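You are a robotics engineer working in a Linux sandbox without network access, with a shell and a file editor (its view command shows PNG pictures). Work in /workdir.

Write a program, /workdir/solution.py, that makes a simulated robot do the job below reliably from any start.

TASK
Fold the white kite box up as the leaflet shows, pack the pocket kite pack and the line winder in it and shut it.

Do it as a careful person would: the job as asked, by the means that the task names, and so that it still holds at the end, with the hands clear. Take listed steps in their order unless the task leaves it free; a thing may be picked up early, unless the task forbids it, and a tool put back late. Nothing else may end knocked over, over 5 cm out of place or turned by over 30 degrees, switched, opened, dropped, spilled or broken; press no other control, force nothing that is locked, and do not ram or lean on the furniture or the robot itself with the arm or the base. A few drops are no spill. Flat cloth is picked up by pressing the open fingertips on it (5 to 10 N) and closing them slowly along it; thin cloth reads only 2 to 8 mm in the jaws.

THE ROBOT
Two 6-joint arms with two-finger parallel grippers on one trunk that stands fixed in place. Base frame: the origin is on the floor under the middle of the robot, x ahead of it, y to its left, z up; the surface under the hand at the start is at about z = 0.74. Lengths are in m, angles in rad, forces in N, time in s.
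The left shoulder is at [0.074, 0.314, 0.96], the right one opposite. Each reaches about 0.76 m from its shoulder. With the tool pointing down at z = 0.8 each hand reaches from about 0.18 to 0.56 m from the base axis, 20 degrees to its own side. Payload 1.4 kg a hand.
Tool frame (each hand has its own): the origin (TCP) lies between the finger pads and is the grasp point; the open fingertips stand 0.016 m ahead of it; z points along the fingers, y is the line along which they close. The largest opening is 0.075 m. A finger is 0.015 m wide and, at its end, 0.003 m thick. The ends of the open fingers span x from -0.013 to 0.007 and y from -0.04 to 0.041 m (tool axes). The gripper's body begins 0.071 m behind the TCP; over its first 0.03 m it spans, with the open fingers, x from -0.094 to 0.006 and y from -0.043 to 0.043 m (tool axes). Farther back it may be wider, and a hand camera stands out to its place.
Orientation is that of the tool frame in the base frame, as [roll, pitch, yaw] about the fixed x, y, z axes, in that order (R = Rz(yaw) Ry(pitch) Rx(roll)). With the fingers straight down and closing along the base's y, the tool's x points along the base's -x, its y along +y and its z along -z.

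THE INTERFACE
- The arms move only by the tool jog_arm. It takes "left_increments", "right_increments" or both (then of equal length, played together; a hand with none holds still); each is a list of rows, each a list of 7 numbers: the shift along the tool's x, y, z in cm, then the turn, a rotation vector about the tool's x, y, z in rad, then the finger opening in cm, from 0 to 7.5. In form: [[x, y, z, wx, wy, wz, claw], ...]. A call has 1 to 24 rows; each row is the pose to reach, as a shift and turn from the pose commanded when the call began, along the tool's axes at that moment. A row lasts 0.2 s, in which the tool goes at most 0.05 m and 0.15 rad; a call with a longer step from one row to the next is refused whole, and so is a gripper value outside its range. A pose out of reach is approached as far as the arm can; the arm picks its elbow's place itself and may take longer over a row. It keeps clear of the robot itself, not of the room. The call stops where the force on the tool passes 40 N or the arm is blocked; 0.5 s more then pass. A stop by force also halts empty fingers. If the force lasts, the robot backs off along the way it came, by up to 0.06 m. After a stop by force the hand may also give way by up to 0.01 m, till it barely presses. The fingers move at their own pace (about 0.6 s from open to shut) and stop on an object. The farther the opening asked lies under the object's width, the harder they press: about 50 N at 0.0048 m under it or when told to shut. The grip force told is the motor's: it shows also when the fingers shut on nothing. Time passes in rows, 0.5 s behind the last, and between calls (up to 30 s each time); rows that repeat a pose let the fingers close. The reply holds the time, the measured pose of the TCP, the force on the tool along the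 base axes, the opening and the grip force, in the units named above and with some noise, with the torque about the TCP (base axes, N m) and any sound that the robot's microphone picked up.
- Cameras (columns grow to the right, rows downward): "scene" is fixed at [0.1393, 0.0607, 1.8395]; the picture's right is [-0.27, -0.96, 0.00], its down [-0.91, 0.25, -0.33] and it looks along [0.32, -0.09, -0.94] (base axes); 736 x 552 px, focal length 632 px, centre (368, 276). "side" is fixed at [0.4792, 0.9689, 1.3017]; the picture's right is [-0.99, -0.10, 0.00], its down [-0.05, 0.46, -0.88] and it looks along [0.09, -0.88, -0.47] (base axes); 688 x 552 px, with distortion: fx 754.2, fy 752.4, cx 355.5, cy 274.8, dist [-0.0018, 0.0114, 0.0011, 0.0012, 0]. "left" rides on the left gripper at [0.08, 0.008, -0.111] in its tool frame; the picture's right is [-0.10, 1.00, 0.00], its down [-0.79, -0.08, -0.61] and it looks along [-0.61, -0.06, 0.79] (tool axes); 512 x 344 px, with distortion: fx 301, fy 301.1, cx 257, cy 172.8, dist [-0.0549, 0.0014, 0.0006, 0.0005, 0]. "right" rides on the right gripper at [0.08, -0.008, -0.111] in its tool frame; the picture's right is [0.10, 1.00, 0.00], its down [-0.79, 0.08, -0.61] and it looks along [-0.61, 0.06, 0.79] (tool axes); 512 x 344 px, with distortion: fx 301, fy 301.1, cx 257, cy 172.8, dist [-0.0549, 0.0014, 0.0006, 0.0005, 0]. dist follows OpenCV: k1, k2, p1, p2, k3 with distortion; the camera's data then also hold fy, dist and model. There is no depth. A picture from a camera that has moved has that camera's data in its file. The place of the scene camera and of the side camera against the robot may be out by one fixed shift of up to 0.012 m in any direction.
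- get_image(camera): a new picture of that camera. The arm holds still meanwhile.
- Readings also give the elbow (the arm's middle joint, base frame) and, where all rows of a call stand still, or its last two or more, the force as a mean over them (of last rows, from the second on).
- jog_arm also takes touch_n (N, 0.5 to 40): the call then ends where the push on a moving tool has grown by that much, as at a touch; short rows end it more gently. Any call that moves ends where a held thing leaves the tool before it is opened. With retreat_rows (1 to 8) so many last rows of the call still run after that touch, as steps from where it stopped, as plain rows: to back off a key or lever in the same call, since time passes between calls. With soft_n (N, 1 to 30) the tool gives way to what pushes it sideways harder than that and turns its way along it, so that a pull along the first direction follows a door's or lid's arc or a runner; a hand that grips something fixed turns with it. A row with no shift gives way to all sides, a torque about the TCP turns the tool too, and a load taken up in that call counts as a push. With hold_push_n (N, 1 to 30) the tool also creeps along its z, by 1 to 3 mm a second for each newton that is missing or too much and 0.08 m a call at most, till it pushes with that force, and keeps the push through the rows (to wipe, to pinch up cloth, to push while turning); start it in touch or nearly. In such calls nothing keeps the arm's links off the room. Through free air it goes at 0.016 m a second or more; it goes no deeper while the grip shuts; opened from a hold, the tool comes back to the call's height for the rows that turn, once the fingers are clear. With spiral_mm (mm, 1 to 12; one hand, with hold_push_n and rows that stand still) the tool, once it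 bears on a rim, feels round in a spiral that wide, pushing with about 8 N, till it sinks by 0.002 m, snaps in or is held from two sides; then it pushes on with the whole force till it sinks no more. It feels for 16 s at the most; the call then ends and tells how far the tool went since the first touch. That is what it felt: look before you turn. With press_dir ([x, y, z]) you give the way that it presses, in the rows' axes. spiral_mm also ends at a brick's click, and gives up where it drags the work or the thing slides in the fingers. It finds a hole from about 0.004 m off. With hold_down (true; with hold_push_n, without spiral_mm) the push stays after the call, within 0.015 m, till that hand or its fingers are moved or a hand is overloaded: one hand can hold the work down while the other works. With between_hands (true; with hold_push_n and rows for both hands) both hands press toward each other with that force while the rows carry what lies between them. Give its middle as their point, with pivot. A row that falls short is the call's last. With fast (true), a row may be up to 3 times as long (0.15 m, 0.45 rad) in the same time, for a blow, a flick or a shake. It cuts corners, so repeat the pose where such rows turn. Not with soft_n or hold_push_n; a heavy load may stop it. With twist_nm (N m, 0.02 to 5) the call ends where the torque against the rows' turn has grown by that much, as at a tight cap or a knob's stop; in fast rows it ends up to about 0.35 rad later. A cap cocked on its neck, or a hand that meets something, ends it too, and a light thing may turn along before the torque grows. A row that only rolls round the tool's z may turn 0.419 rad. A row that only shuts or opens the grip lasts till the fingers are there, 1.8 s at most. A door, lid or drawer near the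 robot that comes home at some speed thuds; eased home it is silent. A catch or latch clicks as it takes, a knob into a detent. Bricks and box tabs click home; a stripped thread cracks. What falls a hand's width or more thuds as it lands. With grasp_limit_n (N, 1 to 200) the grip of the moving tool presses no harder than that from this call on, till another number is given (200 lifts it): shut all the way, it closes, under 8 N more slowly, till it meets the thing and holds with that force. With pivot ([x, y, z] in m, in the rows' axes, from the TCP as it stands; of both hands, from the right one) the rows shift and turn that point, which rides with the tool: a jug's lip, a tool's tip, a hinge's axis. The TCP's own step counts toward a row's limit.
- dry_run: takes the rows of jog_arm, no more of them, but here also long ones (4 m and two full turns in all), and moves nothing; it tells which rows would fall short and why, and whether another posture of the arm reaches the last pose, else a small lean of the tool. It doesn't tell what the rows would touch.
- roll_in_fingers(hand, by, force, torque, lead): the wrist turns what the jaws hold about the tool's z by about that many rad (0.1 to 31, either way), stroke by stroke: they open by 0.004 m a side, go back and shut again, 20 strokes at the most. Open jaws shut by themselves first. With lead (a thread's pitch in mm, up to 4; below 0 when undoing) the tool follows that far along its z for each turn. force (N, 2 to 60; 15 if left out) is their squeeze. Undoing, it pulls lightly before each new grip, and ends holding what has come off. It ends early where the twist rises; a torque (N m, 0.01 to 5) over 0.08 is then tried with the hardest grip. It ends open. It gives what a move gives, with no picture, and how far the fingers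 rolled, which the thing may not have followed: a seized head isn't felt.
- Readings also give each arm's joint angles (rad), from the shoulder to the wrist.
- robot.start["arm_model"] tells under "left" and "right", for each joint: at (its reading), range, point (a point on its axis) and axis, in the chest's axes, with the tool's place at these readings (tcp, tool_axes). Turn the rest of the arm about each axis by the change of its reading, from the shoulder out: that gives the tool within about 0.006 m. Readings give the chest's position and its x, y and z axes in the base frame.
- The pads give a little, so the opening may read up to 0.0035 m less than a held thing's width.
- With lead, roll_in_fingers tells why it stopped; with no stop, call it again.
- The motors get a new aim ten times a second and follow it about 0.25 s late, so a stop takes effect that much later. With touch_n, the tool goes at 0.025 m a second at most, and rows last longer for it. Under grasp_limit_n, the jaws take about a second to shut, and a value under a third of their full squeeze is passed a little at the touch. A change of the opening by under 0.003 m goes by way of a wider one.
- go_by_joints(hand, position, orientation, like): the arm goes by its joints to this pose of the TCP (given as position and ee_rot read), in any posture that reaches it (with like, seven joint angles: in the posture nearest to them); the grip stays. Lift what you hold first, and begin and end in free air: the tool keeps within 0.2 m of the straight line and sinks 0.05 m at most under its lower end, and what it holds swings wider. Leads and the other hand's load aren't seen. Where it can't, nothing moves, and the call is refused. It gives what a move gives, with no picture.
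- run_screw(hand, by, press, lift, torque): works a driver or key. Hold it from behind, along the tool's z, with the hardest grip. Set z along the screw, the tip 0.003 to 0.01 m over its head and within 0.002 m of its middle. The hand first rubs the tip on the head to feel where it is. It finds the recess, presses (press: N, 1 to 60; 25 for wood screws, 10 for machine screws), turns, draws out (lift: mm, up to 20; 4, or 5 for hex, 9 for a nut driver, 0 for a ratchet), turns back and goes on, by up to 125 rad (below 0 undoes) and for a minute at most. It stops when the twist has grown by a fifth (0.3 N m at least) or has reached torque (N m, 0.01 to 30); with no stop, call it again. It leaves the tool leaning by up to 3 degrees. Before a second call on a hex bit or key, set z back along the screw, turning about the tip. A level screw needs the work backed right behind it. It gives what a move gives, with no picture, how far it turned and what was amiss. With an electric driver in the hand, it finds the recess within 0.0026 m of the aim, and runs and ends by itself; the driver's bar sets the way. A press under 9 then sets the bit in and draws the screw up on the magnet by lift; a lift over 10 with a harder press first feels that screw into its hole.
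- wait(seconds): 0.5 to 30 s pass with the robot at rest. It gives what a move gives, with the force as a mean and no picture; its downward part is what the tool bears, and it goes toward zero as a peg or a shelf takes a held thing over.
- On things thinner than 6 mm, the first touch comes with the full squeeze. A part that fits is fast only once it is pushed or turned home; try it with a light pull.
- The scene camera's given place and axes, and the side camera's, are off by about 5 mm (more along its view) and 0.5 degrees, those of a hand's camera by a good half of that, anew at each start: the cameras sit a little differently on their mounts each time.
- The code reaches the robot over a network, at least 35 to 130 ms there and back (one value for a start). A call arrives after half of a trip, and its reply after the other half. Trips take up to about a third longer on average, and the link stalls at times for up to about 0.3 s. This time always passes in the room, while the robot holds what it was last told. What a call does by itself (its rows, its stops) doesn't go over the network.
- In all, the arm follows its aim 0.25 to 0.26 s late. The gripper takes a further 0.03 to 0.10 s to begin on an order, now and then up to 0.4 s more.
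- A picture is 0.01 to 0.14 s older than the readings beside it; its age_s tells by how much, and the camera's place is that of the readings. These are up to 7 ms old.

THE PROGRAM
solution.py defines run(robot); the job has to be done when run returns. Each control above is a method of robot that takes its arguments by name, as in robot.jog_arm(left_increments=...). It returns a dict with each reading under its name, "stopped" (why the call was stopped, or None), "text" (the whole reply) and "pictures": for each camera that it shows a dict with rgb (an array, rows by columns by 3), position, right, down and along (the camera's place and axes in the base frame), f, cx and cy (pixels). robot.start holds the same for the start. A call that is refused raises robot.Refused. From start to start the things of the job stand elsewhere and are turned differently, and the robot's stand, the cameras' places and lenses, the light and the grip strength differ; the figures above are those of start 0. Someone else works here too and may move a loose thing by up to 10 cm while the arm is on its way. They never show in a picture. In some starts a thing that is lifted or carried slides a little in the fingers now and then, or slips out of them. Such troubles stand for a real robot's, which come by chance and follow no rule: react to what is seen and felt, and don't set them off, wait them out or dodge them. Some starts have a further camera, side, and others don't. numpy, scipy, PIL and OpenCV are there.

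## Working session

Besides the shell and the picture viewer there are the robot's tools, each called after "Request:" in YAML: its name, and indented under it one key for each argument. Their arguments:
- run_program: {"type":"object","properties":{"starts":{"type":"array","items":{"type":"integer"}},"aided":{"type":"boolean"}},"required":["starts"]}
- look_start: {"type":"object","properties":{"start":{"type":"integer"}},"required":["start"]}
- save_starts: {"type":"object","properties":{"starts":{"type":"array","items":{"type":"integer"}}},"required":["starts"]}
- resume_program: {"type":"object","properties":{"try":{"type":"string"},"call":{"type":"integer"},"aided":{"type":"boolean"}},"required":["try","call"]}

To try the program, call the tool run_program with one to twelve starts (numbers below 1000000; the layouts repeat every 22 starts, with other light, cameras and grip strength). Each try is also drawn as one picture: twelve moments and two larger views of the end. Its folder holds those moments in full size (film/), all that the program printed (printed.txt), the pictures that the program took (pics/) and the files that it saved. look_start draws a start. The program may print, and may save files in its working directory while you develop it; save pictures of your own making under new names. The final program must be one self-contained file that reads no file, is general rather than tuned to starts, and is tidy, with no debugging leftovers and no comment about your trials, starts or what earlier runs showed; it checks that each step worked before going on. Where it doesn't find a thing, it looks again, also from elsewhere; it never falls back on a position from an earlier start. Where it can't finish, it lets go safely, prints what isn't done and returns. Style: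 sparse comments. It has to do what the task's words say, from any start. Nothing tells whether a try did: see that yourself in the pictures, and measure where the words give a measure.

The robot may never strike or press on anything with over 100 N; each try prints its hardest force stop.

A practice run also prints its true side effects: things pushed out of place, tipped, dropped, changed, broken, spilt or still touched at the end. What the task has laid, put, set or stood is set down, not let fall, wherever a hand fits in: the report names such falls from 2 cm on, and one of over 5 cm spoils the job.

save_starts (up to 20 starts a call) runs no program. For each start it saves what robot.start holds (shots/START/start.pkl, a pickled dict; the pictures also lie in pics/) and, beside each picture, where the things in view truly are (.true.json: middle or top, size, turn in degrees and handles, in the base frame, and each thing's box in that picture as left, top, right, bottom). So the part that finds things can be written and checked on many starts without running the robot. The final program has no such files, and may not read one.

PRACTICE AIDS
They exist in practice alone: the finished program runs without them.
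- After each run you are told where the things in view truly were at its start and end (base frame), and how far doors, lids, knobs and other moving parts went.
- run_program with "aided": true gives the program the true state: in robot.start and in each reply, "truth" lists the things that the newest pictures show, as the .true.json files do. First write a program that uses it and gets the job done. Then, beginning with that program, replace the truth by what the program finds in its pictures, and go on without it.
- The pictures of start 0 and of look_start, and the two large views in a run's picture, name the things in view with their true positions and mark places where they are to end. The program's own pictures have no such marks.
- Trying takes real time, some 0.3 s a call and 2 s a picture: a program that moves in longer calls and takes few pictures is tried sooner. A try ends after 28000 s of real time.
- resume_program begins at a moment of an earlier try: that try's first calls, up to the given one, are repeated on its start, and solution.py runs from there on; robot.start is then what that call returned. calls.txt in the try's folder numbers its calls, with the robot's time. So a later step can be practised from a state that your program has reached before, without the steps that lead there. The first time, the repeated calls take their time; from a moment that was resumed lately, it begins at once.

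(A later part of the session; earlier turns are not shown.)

Request:
run_program:
  starts: [0,5,18,8,25,34]
  aided: true

```text
start 0: the program ran to its end; ended at 1154 s after 571 calls; force stops 0; side effects: none; picture: runs/073_start0/film.png
truly, at the start (base frame, m): white kite box middle [0.506, 0.1, 0.741], turned 160.0 degrees; pocket kite pack middle [0.525, 0.366, 0.749], turned 16.0 degrees; white kite box inside top [0.505, 0.096, 0.743], turned 160.0 degrees; line winder middle [0.544, -0.248, 0.748], turned 11.0 degrees; white kite box tuck flap middle [0.42, -0.136, 0.741], turned to -0.0 degrees (shut 90.0, open 0.0); white kite box right front ear middle [0.428, 0.219, 0.741], turned to -0.0 degrees (shut 90.0, open 0.0); white kite box right inner wall middle [0.33, 0.165, 0.741], turned to 0.0 degrees (shut 90.0, open 0.0)
truly, at the end (base frame, m): white kite box middle [0.402, -0.008, 0.741], turned -91.0 degrees; white kite box right wall top middle [0.401, -0.098, 0.801], turned to 80.5 degrees (shut 90.0, open 0.0); white kite box left wall top middle [0.403, 0.083, 0.801], turned to 81.1 degrees (shut 90.0, open 0.0); white kite box right outer wall middle [0.401, -0.101, 0.771], turned to 89.6 degrees (shut 90.0, open 0.0); white kite box right front ear middle [0.367, -0.097, 0.772], turned to 89.5 degrees (shut 90.0, open 0.0); white kite box right inner wall middle [0.401, -0.094, 0.773], turned to 98.7 degrees (shut 90.0, open 0.0); white kite box right lid wing middle [0.403, -0.088, 0.777], turned to 94.9 degrees (shut 90.0, open 0.0); white kite box left outer wall middle [0.403, 0.086, 0.771], turned to 89.6 degrees (shut 90.0, open 0.0); white kite box left front ear middle [0.368, 0.083, 0.772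], turned to 89.5 degrees (shut 90.0, open 0.0); white kite box left inner wall middle [0.403, 0.079, 0.773], turned to 98.2 degrees (shut 90.0, open 0.0); white kite box left lid wing middle [0.404, 0.073, 0.777], turned to 93.2 degrees (shut 90.0, open 0.0); white kite box lid middle [0.403, -0.008, 0.798], turned to 91.8 degrees (shut 90.0, open 0.0); white kite box tuck flap middle [0.349, -0.007, 0.77], turned to 87.6 degrees (shut 90.0, open 0.0); white kite box front wall middle [0.343, -0.007, 0.771], turned to 83.6 degrees (shut 90.0, open 0.0); white kite box back wall middle [0.459, -0.008, 0.771], turned to 90.6 degrees (shut 90.0, open 0.0)
truly, parts that move: white kite box tuck flap turns from 90 (shut) to 0 (open) degrees: -0 at the start, -6.3 to 128.9 on the way, 87.6 at the end; white kite box right front ear turns from 90 (shut) to 0 (open) degrees: -0 at the start, -28.4 to 153.5 on the way, 89.5 at the end; white kite box right inner wall turns from 90 (shut) to 0 (open) degrees: 0 at the start, -0.4 to 112.6 on the way, 98.7 at the end; white kite box front wall turns from 90 (shut) to 0 (open) degrees: 0 at the start, 0 to 148.8 on the way, 83.6 at the end; white kite box right outer wall turns from 90 (shut) to 0 (open) degrees: -0 at the start, -0.2 to 91.5 on the way, 89.6 at the end; white kite box right wall top turns from 90 (shut) to 0 (open) degrees: -0 at the start, -0 to 95.1 on the way, 80.5 at the end; white kite box left front ear turns from 90 (shut) to 0 (open) degrees: -0 at the start, -28.4 to 152.6 on the way, 89.5 at the end; white kite box right back ear turns from 90 (shut) to 0 (open) degrees: 0 at the start, -6.4 to 145.6 on the way, 89.5 at the end

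start 5: the program ran to its end; ended at 1160 s after 602 calls; force stops 0; side effects: none; picture: runs/073_start5/film.png
truly, at the start (base frame, m): white kite box middle [0.469, -0.062, 0.741], turned 14.0 degrees; pocket kite pack middle [0.368, 0.363, 0.749], turned -12.0 degrees; white kite box inside top [0.468, -0.059, 0.743], turned 14.0 degrees; line winder middle [0.439, -0.333, 0.748], turned -47.0 degrees; white kite box left lid wing middle [0.326, 0.078, 0.741], turned to 0.0 degrees (shut 90.0, open 0.0); white kite box tuck flap middle [0.407, 0.181, 0.741], turned to -0.0 degrees (shut 90.0, open 0.0); white kite box lid middle [0.427, 0.103, 0.741], turned to -0.0 degrees (shut 90.0, open 0.0); white kite box left back ear middle [0.337, -0.008, 0.741], turned to 0.0 degrees (shut 90.0, open 0.0); white kite box left inner wall middle [0.286, -0.108, 0.741], turned to 0.0 degrees (shut 90.0, open 0.0); white kite box left wall top middle [0.318, -0.101, 0.741], turned to 0.0 degrees (shut 90.0, open 0.0); white kite box left outer wall middle [0.35, -0.092, 0.741], turned to -0.0 degrees (shut 90.0, open 0.0); white kite box left front ear middle [0.378, -0.173, 0.741], turned to -0.0 degrees (shut 90.0, open 0.0); white kite box back wall middle [0.448, 0.021, 0.741], turned to -0.0 degrees (shut 90.0, open 0.0); white kite box right lid wing middle [0.527, 0.129, 0.741], turned to 0.0 degrees (shut 90.0, open 0.0); white kite box front wall middle [0.49, -0.146, 0.741], turned to 0.0 degrees (shut 90.0, open 0.0); white kite box right back ear middle [0.56, 0.048, 0.741], turned to 0.0 degrees (shut 90.0, open 0.0)
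truly, at the end (base frame, m): white kite box middle [0.402, -0.002, 0.741], turned -91.0 degrees; white kite box left wall top middle [0.404, 0.088, 0.801], turned to 80.3 degrees (shut 90.0, open 0.0); white kite box right wall top middle [0.4, -0.092, 0.801], turned to 80.0 degrees (shut 90.0, open 0.0); white kite box left outer wall middle [0.404, 0.092, 0.771], turned to 89.6 degrees (shut 90.0, open 0.0); white kite box left front ear middle [0.369, 0.089, 0.772], turned to 89.5 degrees (shut 90.0, open 0.0); white kite box right outer wall middle [0.4, -0.095, 0.771], turned to 89.6 degrees (shut 90.0, open 0.0); white kite box left inner wall middle [0.404, 0.085, 0.773], turned to 98.9 degrees (shut 90.0, open 0.0); white kite box right front ear middle [0.365, -0.091, 0.772], turned to 89.5 degrees (shut 90.0, open 0.0); white kite box right inner wall middle [0.4, -0.088, 0.773], turned to 99.2 degrees (shut 90.0, open 0.0); white kite box lid middle [0.403, -0.002, 0.798], turned to 91.4 degrees (shut 90.0, open 0.0); white kite box tuck flap middle [0.348, -0.001, 0.77], turned to 88.0 degrees (shut 90.0, open 0.0); white kite box front wall middle [0.342, 0.0, 0.771], turned to 83.4 degrees (shut 90.0, open 0.0); white kite box back wall middle [0.458, -0.003, 0.771], turned to 91.0 degrees (shut 90.0, open 0.0)
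truly, parts that move: white kite box left lid wing turns from 90 (shut) to 0 (open) degrees: 0 at the start, -0.6 to 161.1 on the way, 92.1 at the end; white kite box tuck flap turns from 90 (shut) to 0 (open) degrees: -0 at the start, -4.9 to 130.3 on the way, 88 at the end; white kite box lid turns from 90 (shut) to 0 (open) degrees: -0 at the start, -47.9 to 91.5 on the way, 91.4 at the end; white kite box left back ear turns from 90 (shut) to 0 (open) degrees: 0 at the start, -5.1 to 148.9 on the way, 89.6 at the end; white kite box left inner wall turns from 90 (shut) to 0 (open) degrees: 0 at the start, -0.4 to 109.8 on the way, 98.9 at the end; white kite box left wall top turns from 90 (shut) to 0 (open) degrees: 0 at the start, -2.9 to 91 on the way, 80.3 at the end; white kite box left outer wall turns from 90 (shut) to 0 (open) degrees: -0 at the start, -0.3 to 90.5 on the way, 89.6 at the end; white kite box left front ear turns from 90 (shut) to 0 (open) degrees: -0 at the start, -29.5 to 150.7 on the way, 89.5 at the end

start 18: the program ran to its end; ended at 1154 s after 586 calls; force stops 0; side effects: none; picture: runs/073_start18/film.png
truly, at the start (base frame, m): white kite box middle [0.372, 0.039, 0.741], turned -79.0 degrees; pocket kite pack middle [0.34, 0.377, 0.749], turned -138.0 degrees; white kite box inside top [0.376, 0.04, 0.743], turned -79.0 degrees; line winder middle [0.373, -0.349, 0.748], turned 50.0 degrees; white kite box left wall top middle [0.343, 0.192, 0.741], turned to 0.0 degrees (shut 90.0, open 0.0); white kite box left outer wall middle [0.349, 0.16, 0.741], turned to -0.0 degrees (shut 90.0, open 0.0); white kite box left inner wall middle [0.337, 0.224, 0.741], turned to 0.0 degrees (shut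 90.0, open 0.0); white kite box right front ear middle [0.31, -0.089, 0.741], turned to -0.0 degrees (shut 90.0, open 0.0); white kite box left back ear middle [0.434, 0.168, 0.741], turned to 0.0 degrees (shut 90.0, open 0.0); white kite box right wall top middle [0.401, -0.114, 0.741], turned to 0.0 degrees (shut 90.0, open 0.0); white kite box right inner wall middle [0.407, -0.146, 0.741], turned to 0.0 degrees (shut 90.0, open 0.0); white kite box left front ear middle [0.267, 0.136, 0.741], turned to -0.0 degrees (shut 90.0, open 0.0); white kite box right outer wall middle [0.395, -0.082, 0.741], turned to -0.0 degrees (shut 90.0, open 0.0); white kite box front wall middle [0.288, 0.023, 0.741], turned to 0.0 degrees (shut 90.0, open 0.0); white kite box back wall middle [0.456, 0.055, 0.741], turned to -0.0 degrees (shut 90.0, open 0.0); white kite box left lid wing middle [0.521, 0.173, 0.741], turned to 0.0 degrees (shut 90.0, open 0.0)
truly, at the end (base frame, m): white kite box middle [0.428, 0.001, 0.741], turned -84.0 degrees; white kite box left wall top middle [0.419, 0.091, 0.801], turned to 81.7 degrees (shut 90.0, open 0.0); white kite box right wall top middle [0.438, -0.088, 0.801], turned to 81.0 degrees (shut 90.0, open 0.0); white kite box left outer wall middle [0.418, 0.094, 0.771], turned to 89.6 degrees (shut 90.0, open 0.0); white kite box left lid wing middle [0.42, 0.081, 0.778], turned to 94.0 degrees (shut 90.0, open 0.0); white kite box right outer wall middle [0.439, -0.092, 0.771], turned to 89.6 degrees (shut 90.0, open 0.0); white kite box left inner wall middle [0.419, 0.087, 0.772], turned to 97.5 degrees (shut 90.0, open 0.0); white kite box right lid wing middle [0.437, -0.08, 0.778], turned to 92.2 degrees (shut 90.0, open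 0.0); white kite box right inner wall middle [0.438, -0.085, 0.773], turned to 98.3 degrees (shut 90.0, open 0.0); white kite box lid middle [0.429, 0.001, 0.8], turned to 89.5 degrees (shut 90.0, open 0.0); white kite box tuck flap middle [0.375, -0.005, 0.774], turned to 90.1 degrees (shut 90.0, open 0.0); white kite box front wall middle [0.372, -0.005, 0.771], turned to 89.4 degrees (shut 90.0, open 0.0); white kite box back wall middle [0.484, 0.007, 0.771], turned to 90.9 degrees (shut 90.0, open 0.0); leaflet middle [0.762, -0.039, 0.873], turned -98.0 degrees
truly, parts that move: white kite box left wall top turns from 90 (shut) to 0 (open) degrees: 0 at the start, -1.8 to 97 on the way, 81.7 at the end; white kite box left outer wall turns from 90 (shut) to 0 (open) degrees: -0 at the start, -0.2 to 90.5 on the way, 89.6 at the end; white kite box left inner wall turns from 90 (shut) to 0 (open) degrees: 0 at the start, 0 to 109.1 on the way, 97.5 at the end; white kite box right front ear turns from 90 (shut) to 0 (open) degrees: -0 at the start, -29.2 to 150.4 on the way, 89.5 at the end; white kite box left back ear turns from 90 (shut) to 0 (open) degrees: 0 at the start, -1 to 152.2 on the way, 89.9 at the end; white kite box right wall top turns from 90 (shut) to 0 (open) degrees: 0 at the start, -1.9 to 97.7 on the way, 81 at the end; white kite box right inner wall turns from 90 (shut) to 0 (open) degrees: 0 at the start, -0.2 to 109.4 on the way, 98.3 at the end; white kite box left front ear turns from 90 (shut) to 0 (open) degrees: -0 at the start, -29.2 to 151.3 on the way, 89.5 at the end

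start 8: the program ran to its end; ended at 1135 s after 576 calls; force stops 1, the hardest at 40 N; side effects: none; picture: runs/073_start8/film.png
truly, at the start (base frame, m): white kite box middle [0.46, -0.092, 0.741], turned -180.0 degrees; pocket kite pack middle [0.373, 0.3, 0.749], turned 114.0 degrees; white kite box inside top [0.46, -0.096, 0.743], turned -180.0 degrees; line winder middle [0.396, -0.495, 0.748], turned -19.0 degrees; white kite box right lid wing middle [0.358, -0.264, 0.741], turned to 0.0 degrees (shut 90.0, open 0.0); white kite box right back ear middle [0.346, -0.178, 0.741], turned to 0.0 degrees (shut 90.0, open 0.0); white kite box right front ear middle [0.345, -0.008, 0.741], turned to -0.0 degrees (shut 90.0, open 0.0); white kite box right inner wall middle [0.272, -0.093, 0.741], turned to -0.0 degrees (shut 90.0, open 0.0); white kite box right wall top middle [0.304, -0.093, 0.741], turned to -0.0 degrees (shut 90.0, open 0.0); white kite box lid middle [0.461, -0.263, 0.741], turned to -0.0 degrees (shut 90.0, open 0.0); white kite box right outer wall middle [0.337, -0.093, 0.741], turned to -0.0 degrees (shut 90.0, open 0.0); white kite box back wall middle [0.461, -0.178, 0.741], turned to -0.0 degrees (shut 90.0, open 0.0); white kite box tuck flap middle [0.462, -0.343, 0.741], turned to -0.0 degrees (shut 90.0, open 0.0); white kite box front wall middle [0.459, -0.006, 0.741], turned to 0.0 degrees (shut 90.0, open 0.0); white kite box left lid wing middle [0.565, -0.263, 0.741], turned to 0.0 degrees (shut 90.0, open 0.0); white kite box left back ear middle [0.576, -0.176, 0.741], turned to 0.0 degrees (shut 90.0, open 0.0)
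truly, at the end (base frame, m): white kite box middle [0.395, 0.006, 0.741], turned -91.0 degrees; white kite box left wall top middle [0.396, 0.096, 0.801], turned to 79.7 degrees (shut 90.0, open 0.0); white kite box right wall top middle [0.394, -0.084, 0.801], turned to 80.9 degrees (shut 90.0, open 0.0); white kite box left outer wall middle [0.396, 0.1, 0.771], turned to 89.6 degrees (shut 90.0, open 0.0); white kite box left front ear middle [0.361, 0.097, 0.772], turned to 89.5 degrees (shut 90.0, open 0.0); white kite box left lid wing middle [0.397, 0.088, 0.777], turned to 91.4 degrees (shut 90.0, open 0.0); white kite box left inner wall middle [0.396, 0.093, 0.773], turned to 99.5 degrees (shut 90.0, open 0.0); white kite box right outer wall middle [0.394, -0.087, 0.771], turned to 89.6 degrees (shut 90.0, open 0.0); white kite box right front ear middle [0.359, -0.083, 0.772], turned to 89.7 degrees (shut 90.0, open 0.0); white kite box right inner wall middle [0.394, -0.08, 0.773], turned to 98.3 degrees (shut 90.0, open 0.0); white kite box right lid wing middle [0.395, -0.074, 0.777], turned to 94.2 degrees (shut 90.0, open 0.0); white kite box lid middle [0.396, 0.006, 0.798], turned to 91.3 degrees (shut 90.0, open 0.0); white kite box tuck flap middle [0.341, 0.007, 0.77], turned to 88.0 degrees (shut 90.0, open 0.0); white kite box front wall middle [0.335, 0.007, 0.771], turned to 83.3 degrees (shut 90.0, open 0.0); white kite box back wall middle [0.451, 0.006, 0.771], turned to 91.0 degrees (shut 90.0, open 0.0)
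truly, parts that move: white kite box right lid wing turns from 90 (shut) to 0 (open) degrees: 0 at the start, 0 to 164.6 on the way, 94.2 at the end; white kite box right back ear turns from 90 (shut) to 0 (open) degrees: 0 at the start, -6.7 to 150.6 on the way, 89.5 at the end; white kite box right front ear turns from 90 (shut) to 0 (open) degrees: -0 at the start, -28.1 to 153.5 on the way, 89.7 at the end; white kite box right inner wall turns from 90 (shut) to 0 (open) degrees: -0 at the start, -0.6 to 109.6 on the way, 98.3 at the end; white kite box right wall top turns from 90 (shut) to 0 (open) degrees: -0 at the start, -0 to 97.2 on the way, 80.9 at the end; white kite box lid turns from 90 (shut) to 0 (open) degrees: -0 at the start, -47 to 91.4 on the way, 91.3 at the end; white kite box right outer wall turns from 90 (shut) to 0 (open) degrees: -0 at the start, -0.2 to 90.8 on the way, 89.6 at the end; white kite box back wall turns from 90 (shut) to 0 (open) degrees: -0 at the start, -0.1 to 139.3 on the way, 91 at the end

start 25: the program ran to its end; ended at 1178 s after 574 calls; force stops 0; side effects: none; picture: runs/073_start25/film.png
truly, at the start (base frame, m): white kite box middle [0.471, -0.064, 0.741], turned -148.0 degrees; pocket kite pack middle [0.539, 0.297, 0.749], turned -88.0 degrees; white kite box inside top [0.473, -0.068, 0.743], turned -148.0 degrees; line winder middle [0.6, -0.403, 0.748], turned -120.0 degrees; white kite box front wall middle [0.425, 0.008, 0.741], turned to 0.0 degrees (shut 90.0, open 0.0); white kite box right front ear middle [0.329, -0.054, 0.741], turned to -0.0 degrees (shut 90.0, open 0.0); white kite box left front ear middle [0.523, 0.069, 0.741], turned to -0.0 degrees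 (shut 90.0, open 0.0); white kite box right outer wall middle [0.367, -0.13, 0.741], turned to -0.0 degrees (shut 90.0, open 0.0); white kite box right wall top middle [0.34, -0.148, 0.741], turned to 0.0 degrees (shut 90.0, open 0.0); white kite box right inner wall middle [0.312, -0.165, 0.741], turned to 0.0 degrees (shut 90.0, open 0.0); white kite box left outer wall middle [0.575, 0.002, 0.741], turned to -0.0 degrees (shut 90.0, open 0.0); white kite box left wall top middle [0.603, 0.019, 0.741], turned to 0.0 degrees (shut 90.0, open 0.0); white kite box back wall middle [0.517, -0.137, 0.741], turned to -0.0 degrees (shut 90.0, open 0.0); white kite box left inner wall middle [0.63, 0.036, 0.741], turned to 0.0 degrees (shut 90.0, open 0.0); white kite box right back ear middle [0.42, -0.197, 0.741], turned to 0.0 degrees (shut 90.0, open 0.0); white kite box right lid wing middle [0.476, -0.265, 0.741], turned to 0.0 degrees (shut 90.0, open 0.0)
truly, at the end (base frame, m): white kite box middle [0.396, -0.008, 0.741], turned -91.0 degrees; white kite box right wall top middle [0.394, -0.098, 0.801], turned to 80.7 degrees (shut 90.0, open 0.0); white kite box left wall top middle [0.398, 0.083, 0.801], turned to 81.2 degrees (shut 90.0, open 0.0); white kite box right outer wall middle [0.394, -0.101, 0.771], turned to 89.6 degrees (shut 90.0, open 0.0); white kite box right lid wing middle [0.395, -0.09, 0.777], turned to 89.9 degrees (shut 90.0, open 0.0); white kite box right inner wall middle [0.394, -0.094, 0.773], turned to 98.5 degrees (shut 90.0, open 0.0); white kite box right front ear middle [0.36, -0.097, 0.772], turned to 89.5 degrees (shut 90.0, open 0.0); white kite box left outer wall middle [0.398, 0.086, 0.771], turned to 89.6 degrees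 (shut 90.0, open 0.0); white kite box left front ear middle [0.364, 0.083, 0.772], turned to 89.5 degrees (shut 90.0, open 0.0); white kite box left lid wing middle [0.399, 0.073, 0.777], turned to 92.3 degrees (shut 90.0, open 0.0); white kite box left inner wall middle [0.398, 0.079, 0.773], turned to 98.0 degrees (shut 90.0, open 0.0); white kite box lid middle [0.397, -0.008, 0.799], turned to 91.4 degrees (shut 90.0, open 0.0); white kite box tuck flap middle [0.342, -0.007, 0.771], turned to 87.9 degrees (shut 90.0, open 0.0); white kite box front wall middle [0.337, -0.006, 0.771], turned to 85.6 degrees (shut 90.0, open 0.0); white kite box back wall middle [0.452, -0.009, 0.771], turned to 90.2 degrees (shut 90.0, open 0.0)
truly, parts that move: white kite box front wall turns from 90 (shut) to 0 (open) degrees: 0 at the start, 0 to 148.9 on the way, 85.6 at the end; white kite box right front ear turns from 90 (shut) to 0 (open) degrees: -0 at the start, -28.9 to 150.9 on the way, 89.5 at the end; white kite box left front ear turns from 90 (shut) to 0 (open) degrees: -0 at the start, -28.9 to 152.7 on the way, 89.5 at the end; white kite box right outer wall turns from 90 (shut) to 0 (open) degrees: -0 at the start, -0.2 to 90.5 on the way, 89.6 at the end; white kite box right wall top turns from 90 (shut) to 0 (open) degrees: 0 at the start, -2 to 93.5 on the way, 80.7 at the end; white kite box right inner wall turns from 90 (shut) to 0 (open) degrees: 0 at the start, 0 to 109.2 on the way, 98.5 at the end; white kite box left outer wall turns from 90 (shut) to 0 (open) degrees: -0 at the start, -0.2 to 90.5 on the way, 89.6 at the end; white kite box left wall top turns from 90 (shut) to 0 (open) degrees: 0 at the start, -1.7 to 94.3 on the way, 81.2 at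 the end

start 34: the program ran to its end; ended at 409 s after 208 calls; force stops 0; side effects: none; picture: runs/073_start34/film.png
truly, at the start (base frame, m): white kite box middle [0.419, 0.295, 0.741], turned -152.0 degrees; pocket kite pack middle [0.415, 0.524, 0.749], turned 44.0 degrees; white kite box inside top [0.421, 0.291, 0.743], turned -152.0 degrees; line winder middle [0.345, -0.173, 0.748], turned 155.0 degrees; white kite box right lid wing middle [0.409, 0.095, 0.741], turned to 0.0 degrees (shut 90.0, open 0.0); white kite box right back ear middle [0.358, 0.166, 0.741], turned to 0.0 degrees (shut 90.0, open 0.0); white kite box right inner wall middle [0.253, 0.206, 0.741], turned to 0.0 degrees (shut 90.0, open 0.0); white kite box right wall top middle [0.282, 0.221, 0.741], turned to 0.0 degrees (shut 90.0, open 0.0); white kite box right outer wall middle [0.311, 0.236, 0.741], turned to -0.0 degrees (shut 90.0, open 0.0); white kite box lid middle [0.5, 0.145, 0.741], turned to -0.0 degrees (shut 90.0, open 0.0); white kite box tuck flap middle [0.538, 0.074, 0.741], turned to -0.0 degrees (shut 90.0, open 0.0); white kite box back wall middle [0.46, 0.219, 0.741], turned to -0.0 degrees (shut 90.0, open 0.0); white kite box right front ear middle [0.278, 0.315, 0.741], turned to -0.0 degrees (shut 90.0, open 0.0); white kite box front wall middle [0.378, 0.37, 0.741], turned to 0.0 degrees (shut 90.0, open 0.0); white kite box left lid wing middle [0.591, 0.193, 0.741], turned to 0.0 degrees (shut 90.0, open 0.0)
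truly, at the end (base frame, m): white kite box middle [0.429, 0.084, 0.741], turned 161.0 degrees; pocket kite pack middle [0.415, 0.524, 0.749], turned 44.0 degrees; white kite box inside top [0.428, 0.081, 0.743], turned 161.0 degrees; line winder middle [0.327, -0.199, 0.748], turned 162.0 degrees; white kite box tuck flap middle [0.377, -0.068, 0.899], turned to 41.1 degrees (shut 90.0, open 0.0); white kite box right front ear middle [0.342, 0.183, 0.769], turned to -13.0 degrees (shut 90.0, open 0.0); white kite box front wall middle [0.448, 0.14, 0.771], turned to 84.6 degrees (shut 90.0, open 0.0); white kite box left lid wing middle [0.485, -0.071, 0.831], turned to 0.2 degrees (shut 90.0, open 0.0); white kite box lid middle [0.387, -0.036, 0.83], turned to 0.2 degrees (shut 90.0, open 0.0); white kite box right outer wall middle [0.313, 0.124, 0.742], turned to 0.2 degrees (shut 90.0, open 0.0); white kite box right wall top middle [0.282, 0.135, 0.742], turned to -0.0 degrees (shut 90.0, open 0.0); white kite box right inner wall middle [0.251, 0.146, 0.742], turned to -0.0 degrees (shut 90.0, open 0.0); white kite box right lid wing middle [0.289, -0.003, 0.831], turned to 0.2 degrees (shut 90.0, open 0.0); white kite box right back ear middle [0.296, 0.052, 0.764], turned to 0.3 degrees (shut 90.0, open 0.0); white kite box left front ear middle [0.558, 0.108, 0.769], turned to -13.0 degrees (shut 90.0, open 0.0); white kite box back wall middle [0.405, 0.013, 0.765], turned to 51.2 degrees (shut 90.0, open 0.0)
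truly, parts that move: white kite box right lid wing turns from 90 (shut) to 0 (open) degrees: 0 at the start, 0 to 0.2 on the way, 0.2 at the end; white kite box right back ear turns from 90 (shut) to 0 (open) degrees: 0 at the start, 0 to 0.4 on the way, 0.3 at the end; white kite box right inner wall turns from 90 (shut) to 0 (open) degrees: 0 at the start, 0 to 0 on the way, -0 at the end; white kite box right wall top turns from 90 (shut) to 0 (open) degrees: 0 at the start, 0 to 0 on the way, -0 at the end; white kite box right outer wall turns from 90 (shut) to 0 (open) degrees: -0 at the start, -0 to 2.2 on the way, 0.2 at the end; white kite box lid turns from 90 (shut) to 0 (open) degrees: -0 at the start, -0.3 to 5.6 on the way, 0.2 at the end; white kite box tuck flap turns from 90 (shut) to 0 (open) degrees: -0 at the start, -0.5 to 41.1 on the way, 41.1 at the end; white kite box back wall turns from 90 (shut) to 0 (open) degrees: -0 at the start, -0.2 to 70.8 on the way, 51.2 at the end
```

```bash
cd /workdir && cp -r dev old/dev_073; echo "=== 34"; cut -c1-170 runs/073_start34/log.txt | sed -n '/raise the front wall/,$p' | head -30; for s in 0 5 18 8 25; do echo "=== $s"; cut -c1-150 runs/073_start$s/log.txt | grep -E "raise_back|pushed|TROUBLE|TRACKFAIL|NOTE|DONE|close|in box \(" | grep -v click; done
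```

```text
=== 34
== state2 at call 134: raise the front wall (cpu 19)
152 raise_back [435, 91] 164 e[-2, 4]-1 back=21 F86 B20 q0.83
162 raise_back [435, 91] 164 e[-2, 3]-1 back=53 F86 B53 q0.83
  NOTE 163 travel:867 left hand out of reach, approached as far as the arm can: row 17 (row 17: the arm would meet the other arm; sh
  NOTE 164 travel:868 left hand out of reach, approached as far as the arm can: row 1 (row 1: the arm would meet the other arm; shor
  NOTE 167 grip:1148 left hand out of reach, approached as far as the arm can: row 4 (row 4: the arm would meet the other arm; shor
  NOTE 168 grip:1149 left hand out of reach, approached as far as the arm can: row 1 (row 1: the arm would meet the other arm; shor
  NOTE 169 swing_back_wall:1225 left hand out of reach, approached as far as the arm can: row 1 (row 1: the arm would meet the other arm; shor
171   pushed [435, 91] 164 
181 raise_back [462, 177] 164 e[-1, 4]-0 tuck=41(-6) F85 B51 q0.77
193 bring_to [429, 84] 161 e[-2, 4]-1 front=85 back=51 F85 B50 q0.77
TROUBLE 193 Trouble('a stroke is out of reach') ['raise_back:1694', 'swing_back_wall:1223', 'pick:1089']
202 carry_out [429, 84] 161 e[-2, 4]-1  F85 B50 q0.77
TROUBLE 202 Trouble('a stroke is out of reach') ['raise_back:1694', 'swing_back_wall:1223', 'pick:1089']
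FAILED 206 Trouble('a stroke is out of reach') ['carry_out:1825', 'raise_back:1694', 'swing_back_wall:1223', 'pick:1089']
    [429, 84] 161 
=== 0
152 raise_back [449, 87] 161 e[-9, 2]+0 front=86(+6) back=22 F92 B22 q0.80
162 raise_back [450, 87] 161 e[-8, 3]+0 back=50 F86 B50 q0.78
169   pushed [454, 90] 161 back=137 lid=15 tuck=-4 be+=-3
178 raise_back [453, 87] 160 e[-8, 3]+1 back=78 lid=4 tuck=0 be+=-1 F86 B79 q0.73
184   pushed [454, 88] 161 tilt 3 back=138 lid=18 tuck=-6 be+=-4
193 raise_back [455, 90] 161 e[-7, 2]-0 back=81 lid=6(-3) tuck=0(+5) be+=-1 F86 B82 q0.72
  NOTE 270 unhold:1159 right hand out of reach, approached as far as the arm can: row 4 (row 4: the arm would meet the other arm; sho
  NOTE 311 latch:1353 stopped in row 4 (right hand): the held thing left the tool; the commanded pose is now the measured one
  NOTE 320 latch:1355 stopped in row 5 (right hand): the held thing left the tool; the commanded pose is now the measured one
  NOTE 324 latch:1355 stopped in row 5 (right hand): the held thing left the tool; the commanded pose is now the measured one
  NOTE 376 latch:1353 stopped in row 5 (left hand): the held thing left the tool; the commanded pose is now the measured one
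  NOTE 384 latch:1357 stopped in row 8 (left hand): the held thing left the tool; the commanded pose is now the measured one
  NOTE 389 latch:1357 stopped in row 4 (left hand): the held thing left the tool; the commanded pose is now the measured one
  NOTE 393 latch:1355 stopped in row 5 (left hand): the held thing left the tool; the commanded pose is now the measured one
    in box ([-1, 23, 12], -2, 0) ([377, 74, 8], 98, 0)
    in box ([-3, 32, 12], 0, 0) ([-4, -25, 11], -178, 0)
541 close [402, -7] -91 e[-9, 3]+0 lid=37(+4) tuck=69(-3) F84 B89 q0.57
571 close [402, -8] -91 e[-8, 3]+1 front=84(+7) lid=92(-7) F90 B90 q0.70
DONE [[2.2 4.3 6.4]
=== 5
186 raise_back [433, 87] 158 e[-5, 4]+0 back=21 F87 B21 q0.83
196 raise_back [433, 88] 158 e[-5, 4]+0 back=51 F86 B51 q0.80
203   pushed [434, 91] 159 back=137 lid=16 tuck=-4 be+=-3 be-=-3
212 raise_back [434, 90] 158 e[-5, 4]-0 back=79(-2) lid=4(+3) tuck=0 be+=-1(+2) F86 B76 q0.80
218   pushed [433, 91] 158 back=138 lid=23 tuck=-5 be+=-4
227 raise_back [434, 90] 158 e[-6, 4]-0 back=82 lid=10 tuck=-1 be+=-1 F86 B82 q0.78
  NOTE 355 latch:1355 stopped in row 4 (right hand): the held thing left the tool; the commanded pose is now the measured one
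  NOTE 423 latch:1355 stopped in row 5 (left hand): the held thing left the tool; the commanded pose is now the measured one
    in box ([-3, 26, 12], 0, 0) ([387, 21, 8], 41, 0)
    in box ([-4, 33, 12], 0, 0) ([-3, -25, 11], -178, 0)
  TRACKFAIL w-
572 close [402, -1] -92 e[-5, 5]+0 tuck=72(-3) F84 B89 q0.58
602 close [402, -2] -91 e[-5, 5]-0 front=83(+6) back=91 lid=91(-6) F90 B91 q0.67
DONE [[1.7 3.3 6.6]
=== 18
173 raise_back [433, 96] 163 e[-12, -2]+0 front=85 back=22 F85 B22 q0.90
183 raise_back [433, 97] 163 e[-12, -1]+0 back=50 F85 B50 q0.85
190   pushed [436, 100] 164 back=137 lid=16 tuck=-4 be+=-3
199 raise_back [436, 96] 163 e[-12, 0]-0 back=79(+2) lid=4(-4) tuck=-0(+6) be+=-1(-2) F85 B80 q0.85
  NOTE 318 latch:1353 stopped in row 5 (right hand): the held thing left the tool; the commanded pose is now the measured one
  NOTE 327 latch:1355 stopped in row 4 (right hand): the held thing left the tool; the commanded pose is now the measured one
  NOTE 372 latch:1353 stopped in row 4 (left hand): the held thing left the tool; the commanded pose is now the measured one
  NOTE 379 latch:1355 stopped in row 5 (left hand): the held thing left the tool; the commanded pose is now the measured one
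    in box ([-3, 23, 12], -180, 0) ([350, -42, 8], 140, 0)
    in box ([-4, 32, 12], -180, 0) ([-4, -25, 11], -179, 0)
  TRACKFAIL w+
  TRACKFAIL w+ w-
526 close [412, -1] -92 e[-11, 0]-0 w-=94(-3) F87 B91 q0.53
556 close [413, -2] -92 e[-11, 0]+0 front=84(+5) back=91(+2) lid=80 tuck=96(-2) F88 B93 q0.59
586 close [428, 1] -84 e[-11, 1]+0 lid=90(-3) tuck=90(-2) F90 B90 q0.72
DONE [[2.1 3.7 5.7]
=== 8
  NOTE 113 scoop:1113 stopped in row 3 (left hand): the force on the tool passed its limit at 40 N (the readings are from after the 
159 raise_back [430, 89] 161 e[2, -1]+0 back=21 F87 B21 q0.84
169 raise_back [430, 89] 161 e[2, 0]+0 back=52 F85 B51 q0.80
176   pushed [432, 92] 162 back=138 lid=16 tuck=-5 be+=-3
185 raise_back [430, 91] 161 e[3, -1]-0 back=79 lid=4 tuck=-0 be+=-1 F85 B79 q0.83
191   pushed [430, 94] 161 back=138 lid=18 tuck=-7 be+=-4
200 raise_back [430, 96] 161 e[3, 0]-0 front=85 back=82 lid=7 tuck=-1 be+=-1 F85 B83 q0.83
  NOTE 317 latch:1353 stopped in row 5 (right hand): the held thing left the tool; the commanded pose is now the measured one
  NOTE 327 latch:1357 stopped in row 2 (right hand): the held thing left the tool; the commanded pose is now the measured one
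  NOTE 375 latch:1355 stopped in row 4 (left hand): the held thing left the tool; the commanded pose is now the measured one
  NOTE 376 recover:693 stopped in row 2 (left hand): the held thing left the tool; the commanded pose is now the measured one
  NOTE 381 latch:1355 stopped in row 5 (left hand): the held thing left the tool; the commanded pose is now the measured one
  NOTE 386 latch:1355 stopped in row 5 (left hand): the held thing left the tool; the commanded pose is now the measured one
  NOTE 388 latch:1355 stopped in row 1 (left hand): the held thing left the tool; the commanded pose is now the measured one
  NOTE 392 latch:1355 stopped in row 2 (left hand): the held thing left the tool; the commanded pose is now the measured one
    in box ([-2, 27, 12], -1, 0) ([502, -13, 8], 70, 0)
    in box ([-2, 32, 12], 0, 0) ([-3, -25, 11], -178, 0)
541 close [392, 6] -91 e[3, 0]-1 w+=94(+3) F84 B90 q0.63
  NOTE 548 shut:1613 stopped in row 17 (right hand): the held thing left the tool; the commanded pose is now the measured one
  NOTE 550 shut:1613 stopped in row 1 (right hand): the held thing left the tool; the commanded pose is now the measured one
576 close [395, 6] -91 e[3, 0]+0 front=83(+7) lid=91(-6) w+=94(+3) F90 B91 q0.63
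DONE [[1.6 3.4 5.1]
=== 25
168 raise_back [432, 83] 164 e[-4, 1]+0 back=22 F87 B22 q0.92
178 raise_back [432, 83] 164 e[-5, 1]+0 front=86 back=51 F86 B50 q0.78
185   pushed [439, 88] 164 back=137 lid=15 tuck=-4 be+=-3
194 raise_back [435, 89] 164 e[-5, 1]+0 back=79 lid=4 tuck=1 be+=-1 F86 B79 q0.80
200   pushed [435, 90] 164 tilt 2 back=138 lid=19 tuck=-5 be+=-4
209 raise_back [436, 92] 164 e[-5, 1]+0 back=82 lid=7 tuck=-0 be+=-1 F86 B82 q0.80
  NOTE 286 unhold:1159 right hand out of reach, approached as far as the arm can: row 5 (row 5: the arm would meet the other arm; sho
  NOTE 336 latch:1357 stopped in row 8 (right hand): the held thing left the tool; the commanded pose is now the measured one
  NOTE 385 latch:1353 stopped in row 5 (left hand): the held thing left the tool; the commanded pose is now the measured one
    in box ([-2, 24, 12], -1, 0) ([397, 74, 8], -33, 0)
  NOTE 447 put:1496 the right forearm leant on something, up to 4 N
    in box ([-3, 32, 12], 0, 0) ([-3, -23, 11], 2, 0)
544 close [395, -7] -91 e[-5, 2]-1 lid=35(+4) tuck=72(-3) w+=90(+3) F91 B89 q0.55
574 close [396, -8] -91 e[-6, 2]-0 front=86(+5) lid=91(-5) w+=90(+3) F90 B90 q0.67
DONE [[2.  3.2 6.5]
```

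View /workdir/runs/073_start18/film.png

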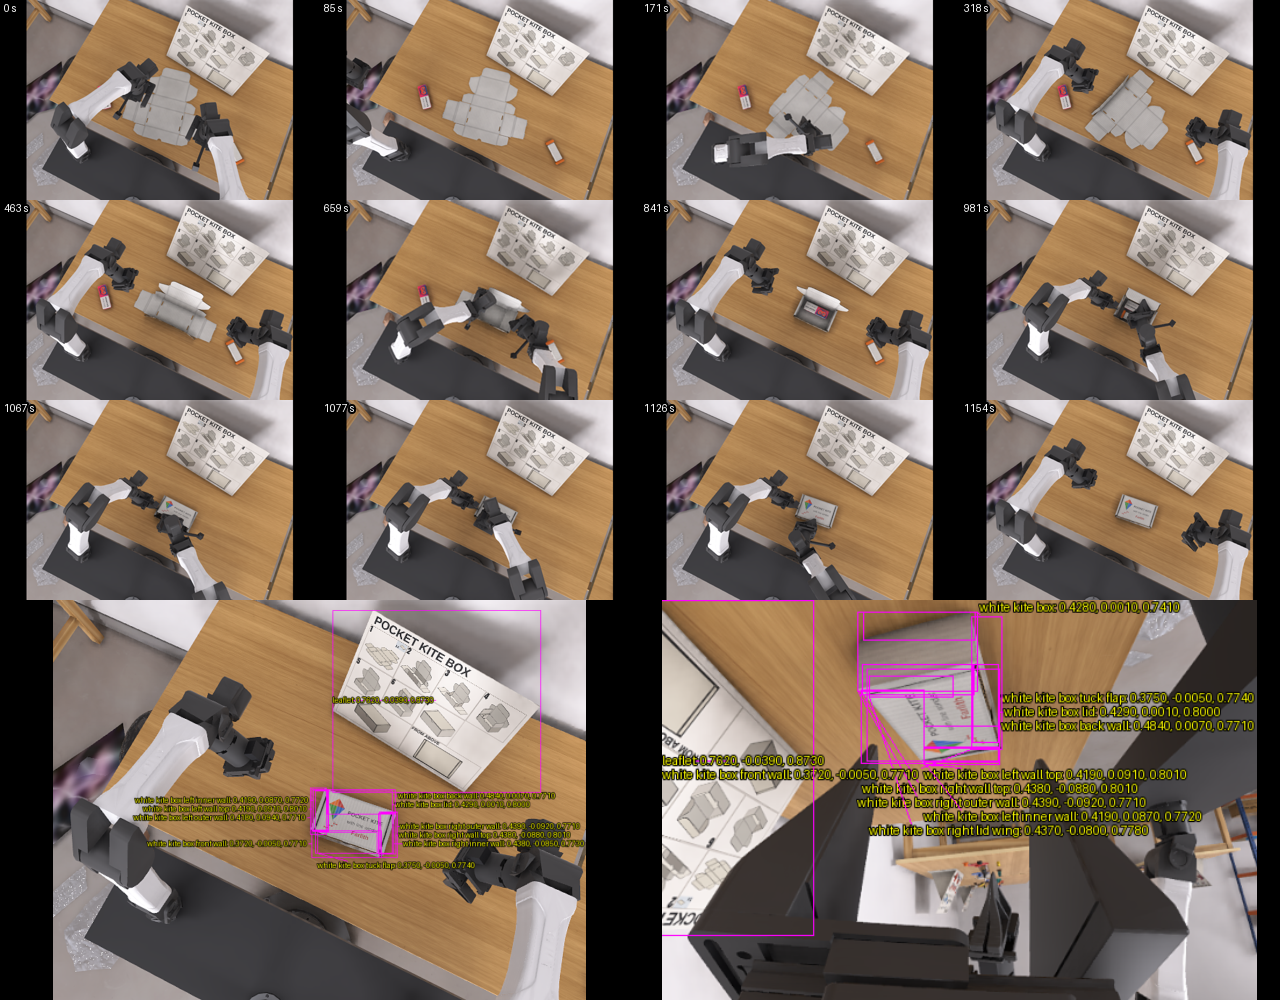

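```bash
cd /workdir && for s in 18 25 8; do echo "=== $s"; cut -c1-130 runs/073_start$s/log.txt | sed -n '/pack the line winder/,$p' | grep -vE "l tip|NOTE|TRACK" | awk '/goal/{printf "%s/%s/%s ",$2,$4,$8; next}{print}'; done
```

```text
=== 18
== state10 at call 435: pack the line winder (cpu 38)
22/35/-1.0 57/53/-0.6 75/71/-0.2 93/93/-0.2 115/117/-0.4 139/146/-1.0 156/163/-1.0 456 fold_flaps [413, -1] -92 e[-11, 1]+0 w+=92(-11) F84 B85 q0.59
    460 miss 5.7 0.016 left push_round
22/35/-1.0 57/54/-0.7 76/69/-0.0 91/95/-0.3 117/122/-0.9 144/147/-1.0 156/163/-1.0 477 fold_flaps [413, 0] -92 e[-11, 0]+0 w+=92(-12) w-=94(+13) F84 B85 q0.56
    478 miss 5.3 0.008 right grip
490   fold [414, 0] -92 front=84 back=83 lid=-47 tuck=132
      r tip [  3.1 130.9 130.3] aim [ -0.  128.5 125.9] F [-2.3  3.9 -3.4] w 2.0
496   fold [413, 0] -92 lid=2 tuck=72 be-=90
506 fold_flaps [413, -1] -92 e[-11, 1]+0 tuck=72(+4) F84 B83 q0.57
== state11 at call 506: fold the lid's flaps (cpu 49)
18/26/-1.0 41/39/-0.5 55/51/0.4 66/67/0.3 74/75/0.1 526 close [412, -1] -92 e[-11, 0]-0 w-=94(-3) F87 B91 q0.53
    531 miss 5.2 0.008 right shut
535   tuck [413, -1] -92 lid=52 tuck=121
      r tip [  0.5 -23.2 113.9] aim [  0.  -12.3 114.2] F [-0.4  0.8 -0.4] w 25.7
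538   over [413, -1] -92 lid=60 tuck=132
      r tip [ -0.8 -27.3  98.9] aim [  0.  -21.3 100.2] F [-1.6  1.6 -2.5] w 23.8
541   in [413, -1] -92 lid=79 tuck=136
      r tip [ -1.8 -32.   68.4] aim [  0.  -30.4  71. ] F [ 0.9 -0.9  0.3] w 24.1
544   down [413, -2] -92 lid=89 tuck=90
      r tip [ -1.6 -50.2  64. ] aim [  0.  -56.9  64.8] F [-0.3  0.  -1.7] w 63.7
547   pressed [413, -2] -92 lid=91 tuck=88
      r tip [ -2.2 -51.7  61.8] aim [  0.  -57.1  60.6] F [ 0.9 -1.1 -7.6] w 63.7
556 close [413, -2] -92 e[-11, 0]+0 front=84(+5) back=91(+2) lid=80 tuck=96(-2) F88 B93 q0.59
565   tuck [428, 2] -84 front=90 lid=91 tuck=88
      r tip [ -1.2 -37.9  50.4] aim [  0.  -32.7  52.5] F [-0.1  1.2 -0.7] w 26.1
568   over [429, 2] -84 
      r tip [  4.2 -30.7  88.4] aim [  0.  -24.6  97.6] F [-0.6  0.6  0.3] w 26.1
571   in [428, 2] -84 
      r tip [  5.8 -37.5  58.2] aim [  0.  -32.7  68.1] F [-0.2 -0.5 -0.1] w 26.1
574   down [428, 2] -84 
      r tip [  7.3 -61.6  60. ] aim [  0. -59.  61.] F [-2.   1.6 -4.4] w 64.0
577   pressed [428, 2] -84 
      r tip [  6.6 -61.4  60.1] aim [  0.  -59.   56.8] F [ -2.2   1.7 -11.8] w 63.7
586 close [428, 1] -84 e[-11, 1]+0 lid=90(-3) tuck=90(-2) F90 B90 q0.72
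== state12 at call 586: shut the lid (cpu 59)
DONE [[2.1 3.7 5.7]
 [0.7 1.1 1.7]]
=== 25
== state10 at call 453: pack the line winder (cpu 36)
22/36/-1.0 58/53/-0.5 75/72/-0.1 94/94/-0.1 116/117/-0.2 139/143/-0.6 156/160/-1.0 474 fold_flaps [402, -7] -92 e[-6, 2]+0 w+=90 F86 B85 q0.60
22/36/-1.0 58/52/-0.4 74/66/0.5 88/90/0.2 112/116/-0.2 138/140/-0.4 156/159/-0.7 495 fold_flaps [395, -5] -92 e[-5, 1]+1 w-=92(+2) F86 B85 q0.60
508   fold [396, -6] -91 back=84 lid=-48 tuck=133
      r tip [  2.1 131.8 128.7] aim [  0.  129.2 125.5] F [-1.2  3.2 -2.6] w 1.9
514   fold [396, -6] -91 lid=2 tuck=72 fe-=90
524 fold_flaps [396, -6] -91 e[-6, 2]+0 tuck=72(+4) F86 B82 q0.58
== state11 at call 524: fold the lid's flaps (cpu 44)
20/25/-1.0 40/39/-0.7 55/51/0.3 66/65/0.5 74/74/0.4 544 close [395, -7] -91 e[-5, 2]-1 lid=35(+4) tuck=72(-3) w+=90(+3) F91 B89 q0.55
553   tuck [396, -7] -91 back=90 lid=53 tuck=113
      r tip [ -0.9 -22.9 114.5] aim [ -0.  -10.4 114.6] F [-0.3  0.9 -0.4] w 25.9
556   over [396, -7] -91 lid=62 tuck=115
      r tip [ -2.  -30.  100.7] aim [ -0.  -18.6 102.3] F [-1.5  1.8 -2.6] w 25.4
559   in [396, -7] -91 lid=82
      r tip [ -2.9 -37.7  67.7] aim [ -0.  -28.5  73.4] F [-1.1  1.7 -2.7] w 25.1
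562   down [396, -7] -91 lid=89 tuck=90
      r tip [ -0.2 -50.7  66.8] aim [ -0.  -55.2  67.8] F [-0.4  0.2 -1.7] w 64.0
565   pressed [396, -7] -91 lid=92 tuck=87
      r tip [ -1.1 -52.7  62.6] aim [ -0.  -55.4  63.6] F [ 1.3 -1.4 -6.8] w 64.0
    571 miss 5.8 0.017 right park
574 close [396, -8] -91 e[-6, 2]-0 front=86(+5) lid=91(-5) w+=90(+3) F90 B90 q0.67
== state12 at call 574: shut the lid (cpu 50)
DONE [[2.  3.2 6.5]
 [0.6 1.  1.7]]
=== 8
== state10 at call 450: pack the line winder (cpu 37)
22/35/-1.0 57/51/-0.4 73/69/0.1 91/93/-0.2 115/116/-0.3 138/139/-0.4 156/166/-1.0 471 fold_flaps [396, 5] -92 e[3, 0]+0 w+=94(-2) F83 B85 q0.63
22/36/-1.0 58/54/-0.5 76/71/-0.0 93/95/-0.2 117/117/-0.3 139/144/-0.8 156/160/-1.0 492 fold_flaps [393, 7] -91 e[3, 0]-0 w-=91(+2) F83 B84 q0.61
505   fold [393, 7] -91 front=83 back=83 lid=-47 tuck=131
      r tip [  0.5 131.4 129.7] aim [ -0.  130.3 124.8] F [-1.8  4.5 -3.8] w 2.2
511   fold [393, 7] -91 lid=2 tuck=72
521 fold_flaps [393, 7] -91 e[3, -1]-0  F84 B81 q0.61
== state11 at call 521: fold the lid's flaps (cpu 40)
21/28/-1.0 43/41/-0.5 56/53/0.4 68/68/0.5 74/73/0.7 541 close [392, 6] -91 e[3, 0]-1 w+=94(+3) F84 B90 q0.63
553   tuck [394, 6] -91 back=91 lid=51 tuck=115
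      r tip [ -2.2 -24.8 115.8] aim [ -2.  -24.7 115.7] F [0. 0. 0.] w 25.6
556   over [394, 6] -91 lid=62
      r tip [ -1.  -31.2  99.9] aim [  0.  -20.  101.2] F [-1.6  1.9 -3.3] w 25.3
559   in [395, 6] -91 lid=82
      r tip [ -2.4 -37.6  67.3] aim [  0.  -29.5  72.2] F [-0.4  1.4 -1.7] w 25.0
562   down [395, 6] -91 lid=87 tuck=91
      r tip [ -1.1 -47.5  67.7] aim [  0.  -56.1  66.3] F [-0.6  0.2 -2.4] w 63.8
565   pressed [395, 6] -91 lid=91 tuck=88
      r tip [ -1.3 -48.2  63.3] aim [  0.  -56.3  62.1] F [ 0.5 -0.8 -7.9] w 63.7
576 close [395, 6] -91 e[3, 0]+0 front=83(+7) lid=91(-6) w+=94(+3) F90 B91 q0.63
== state12 at call 576: shut the lid (cpu 42)
DONE [[1.6 3.4 5.1]
 [0.6 1.1 1.8]]
```

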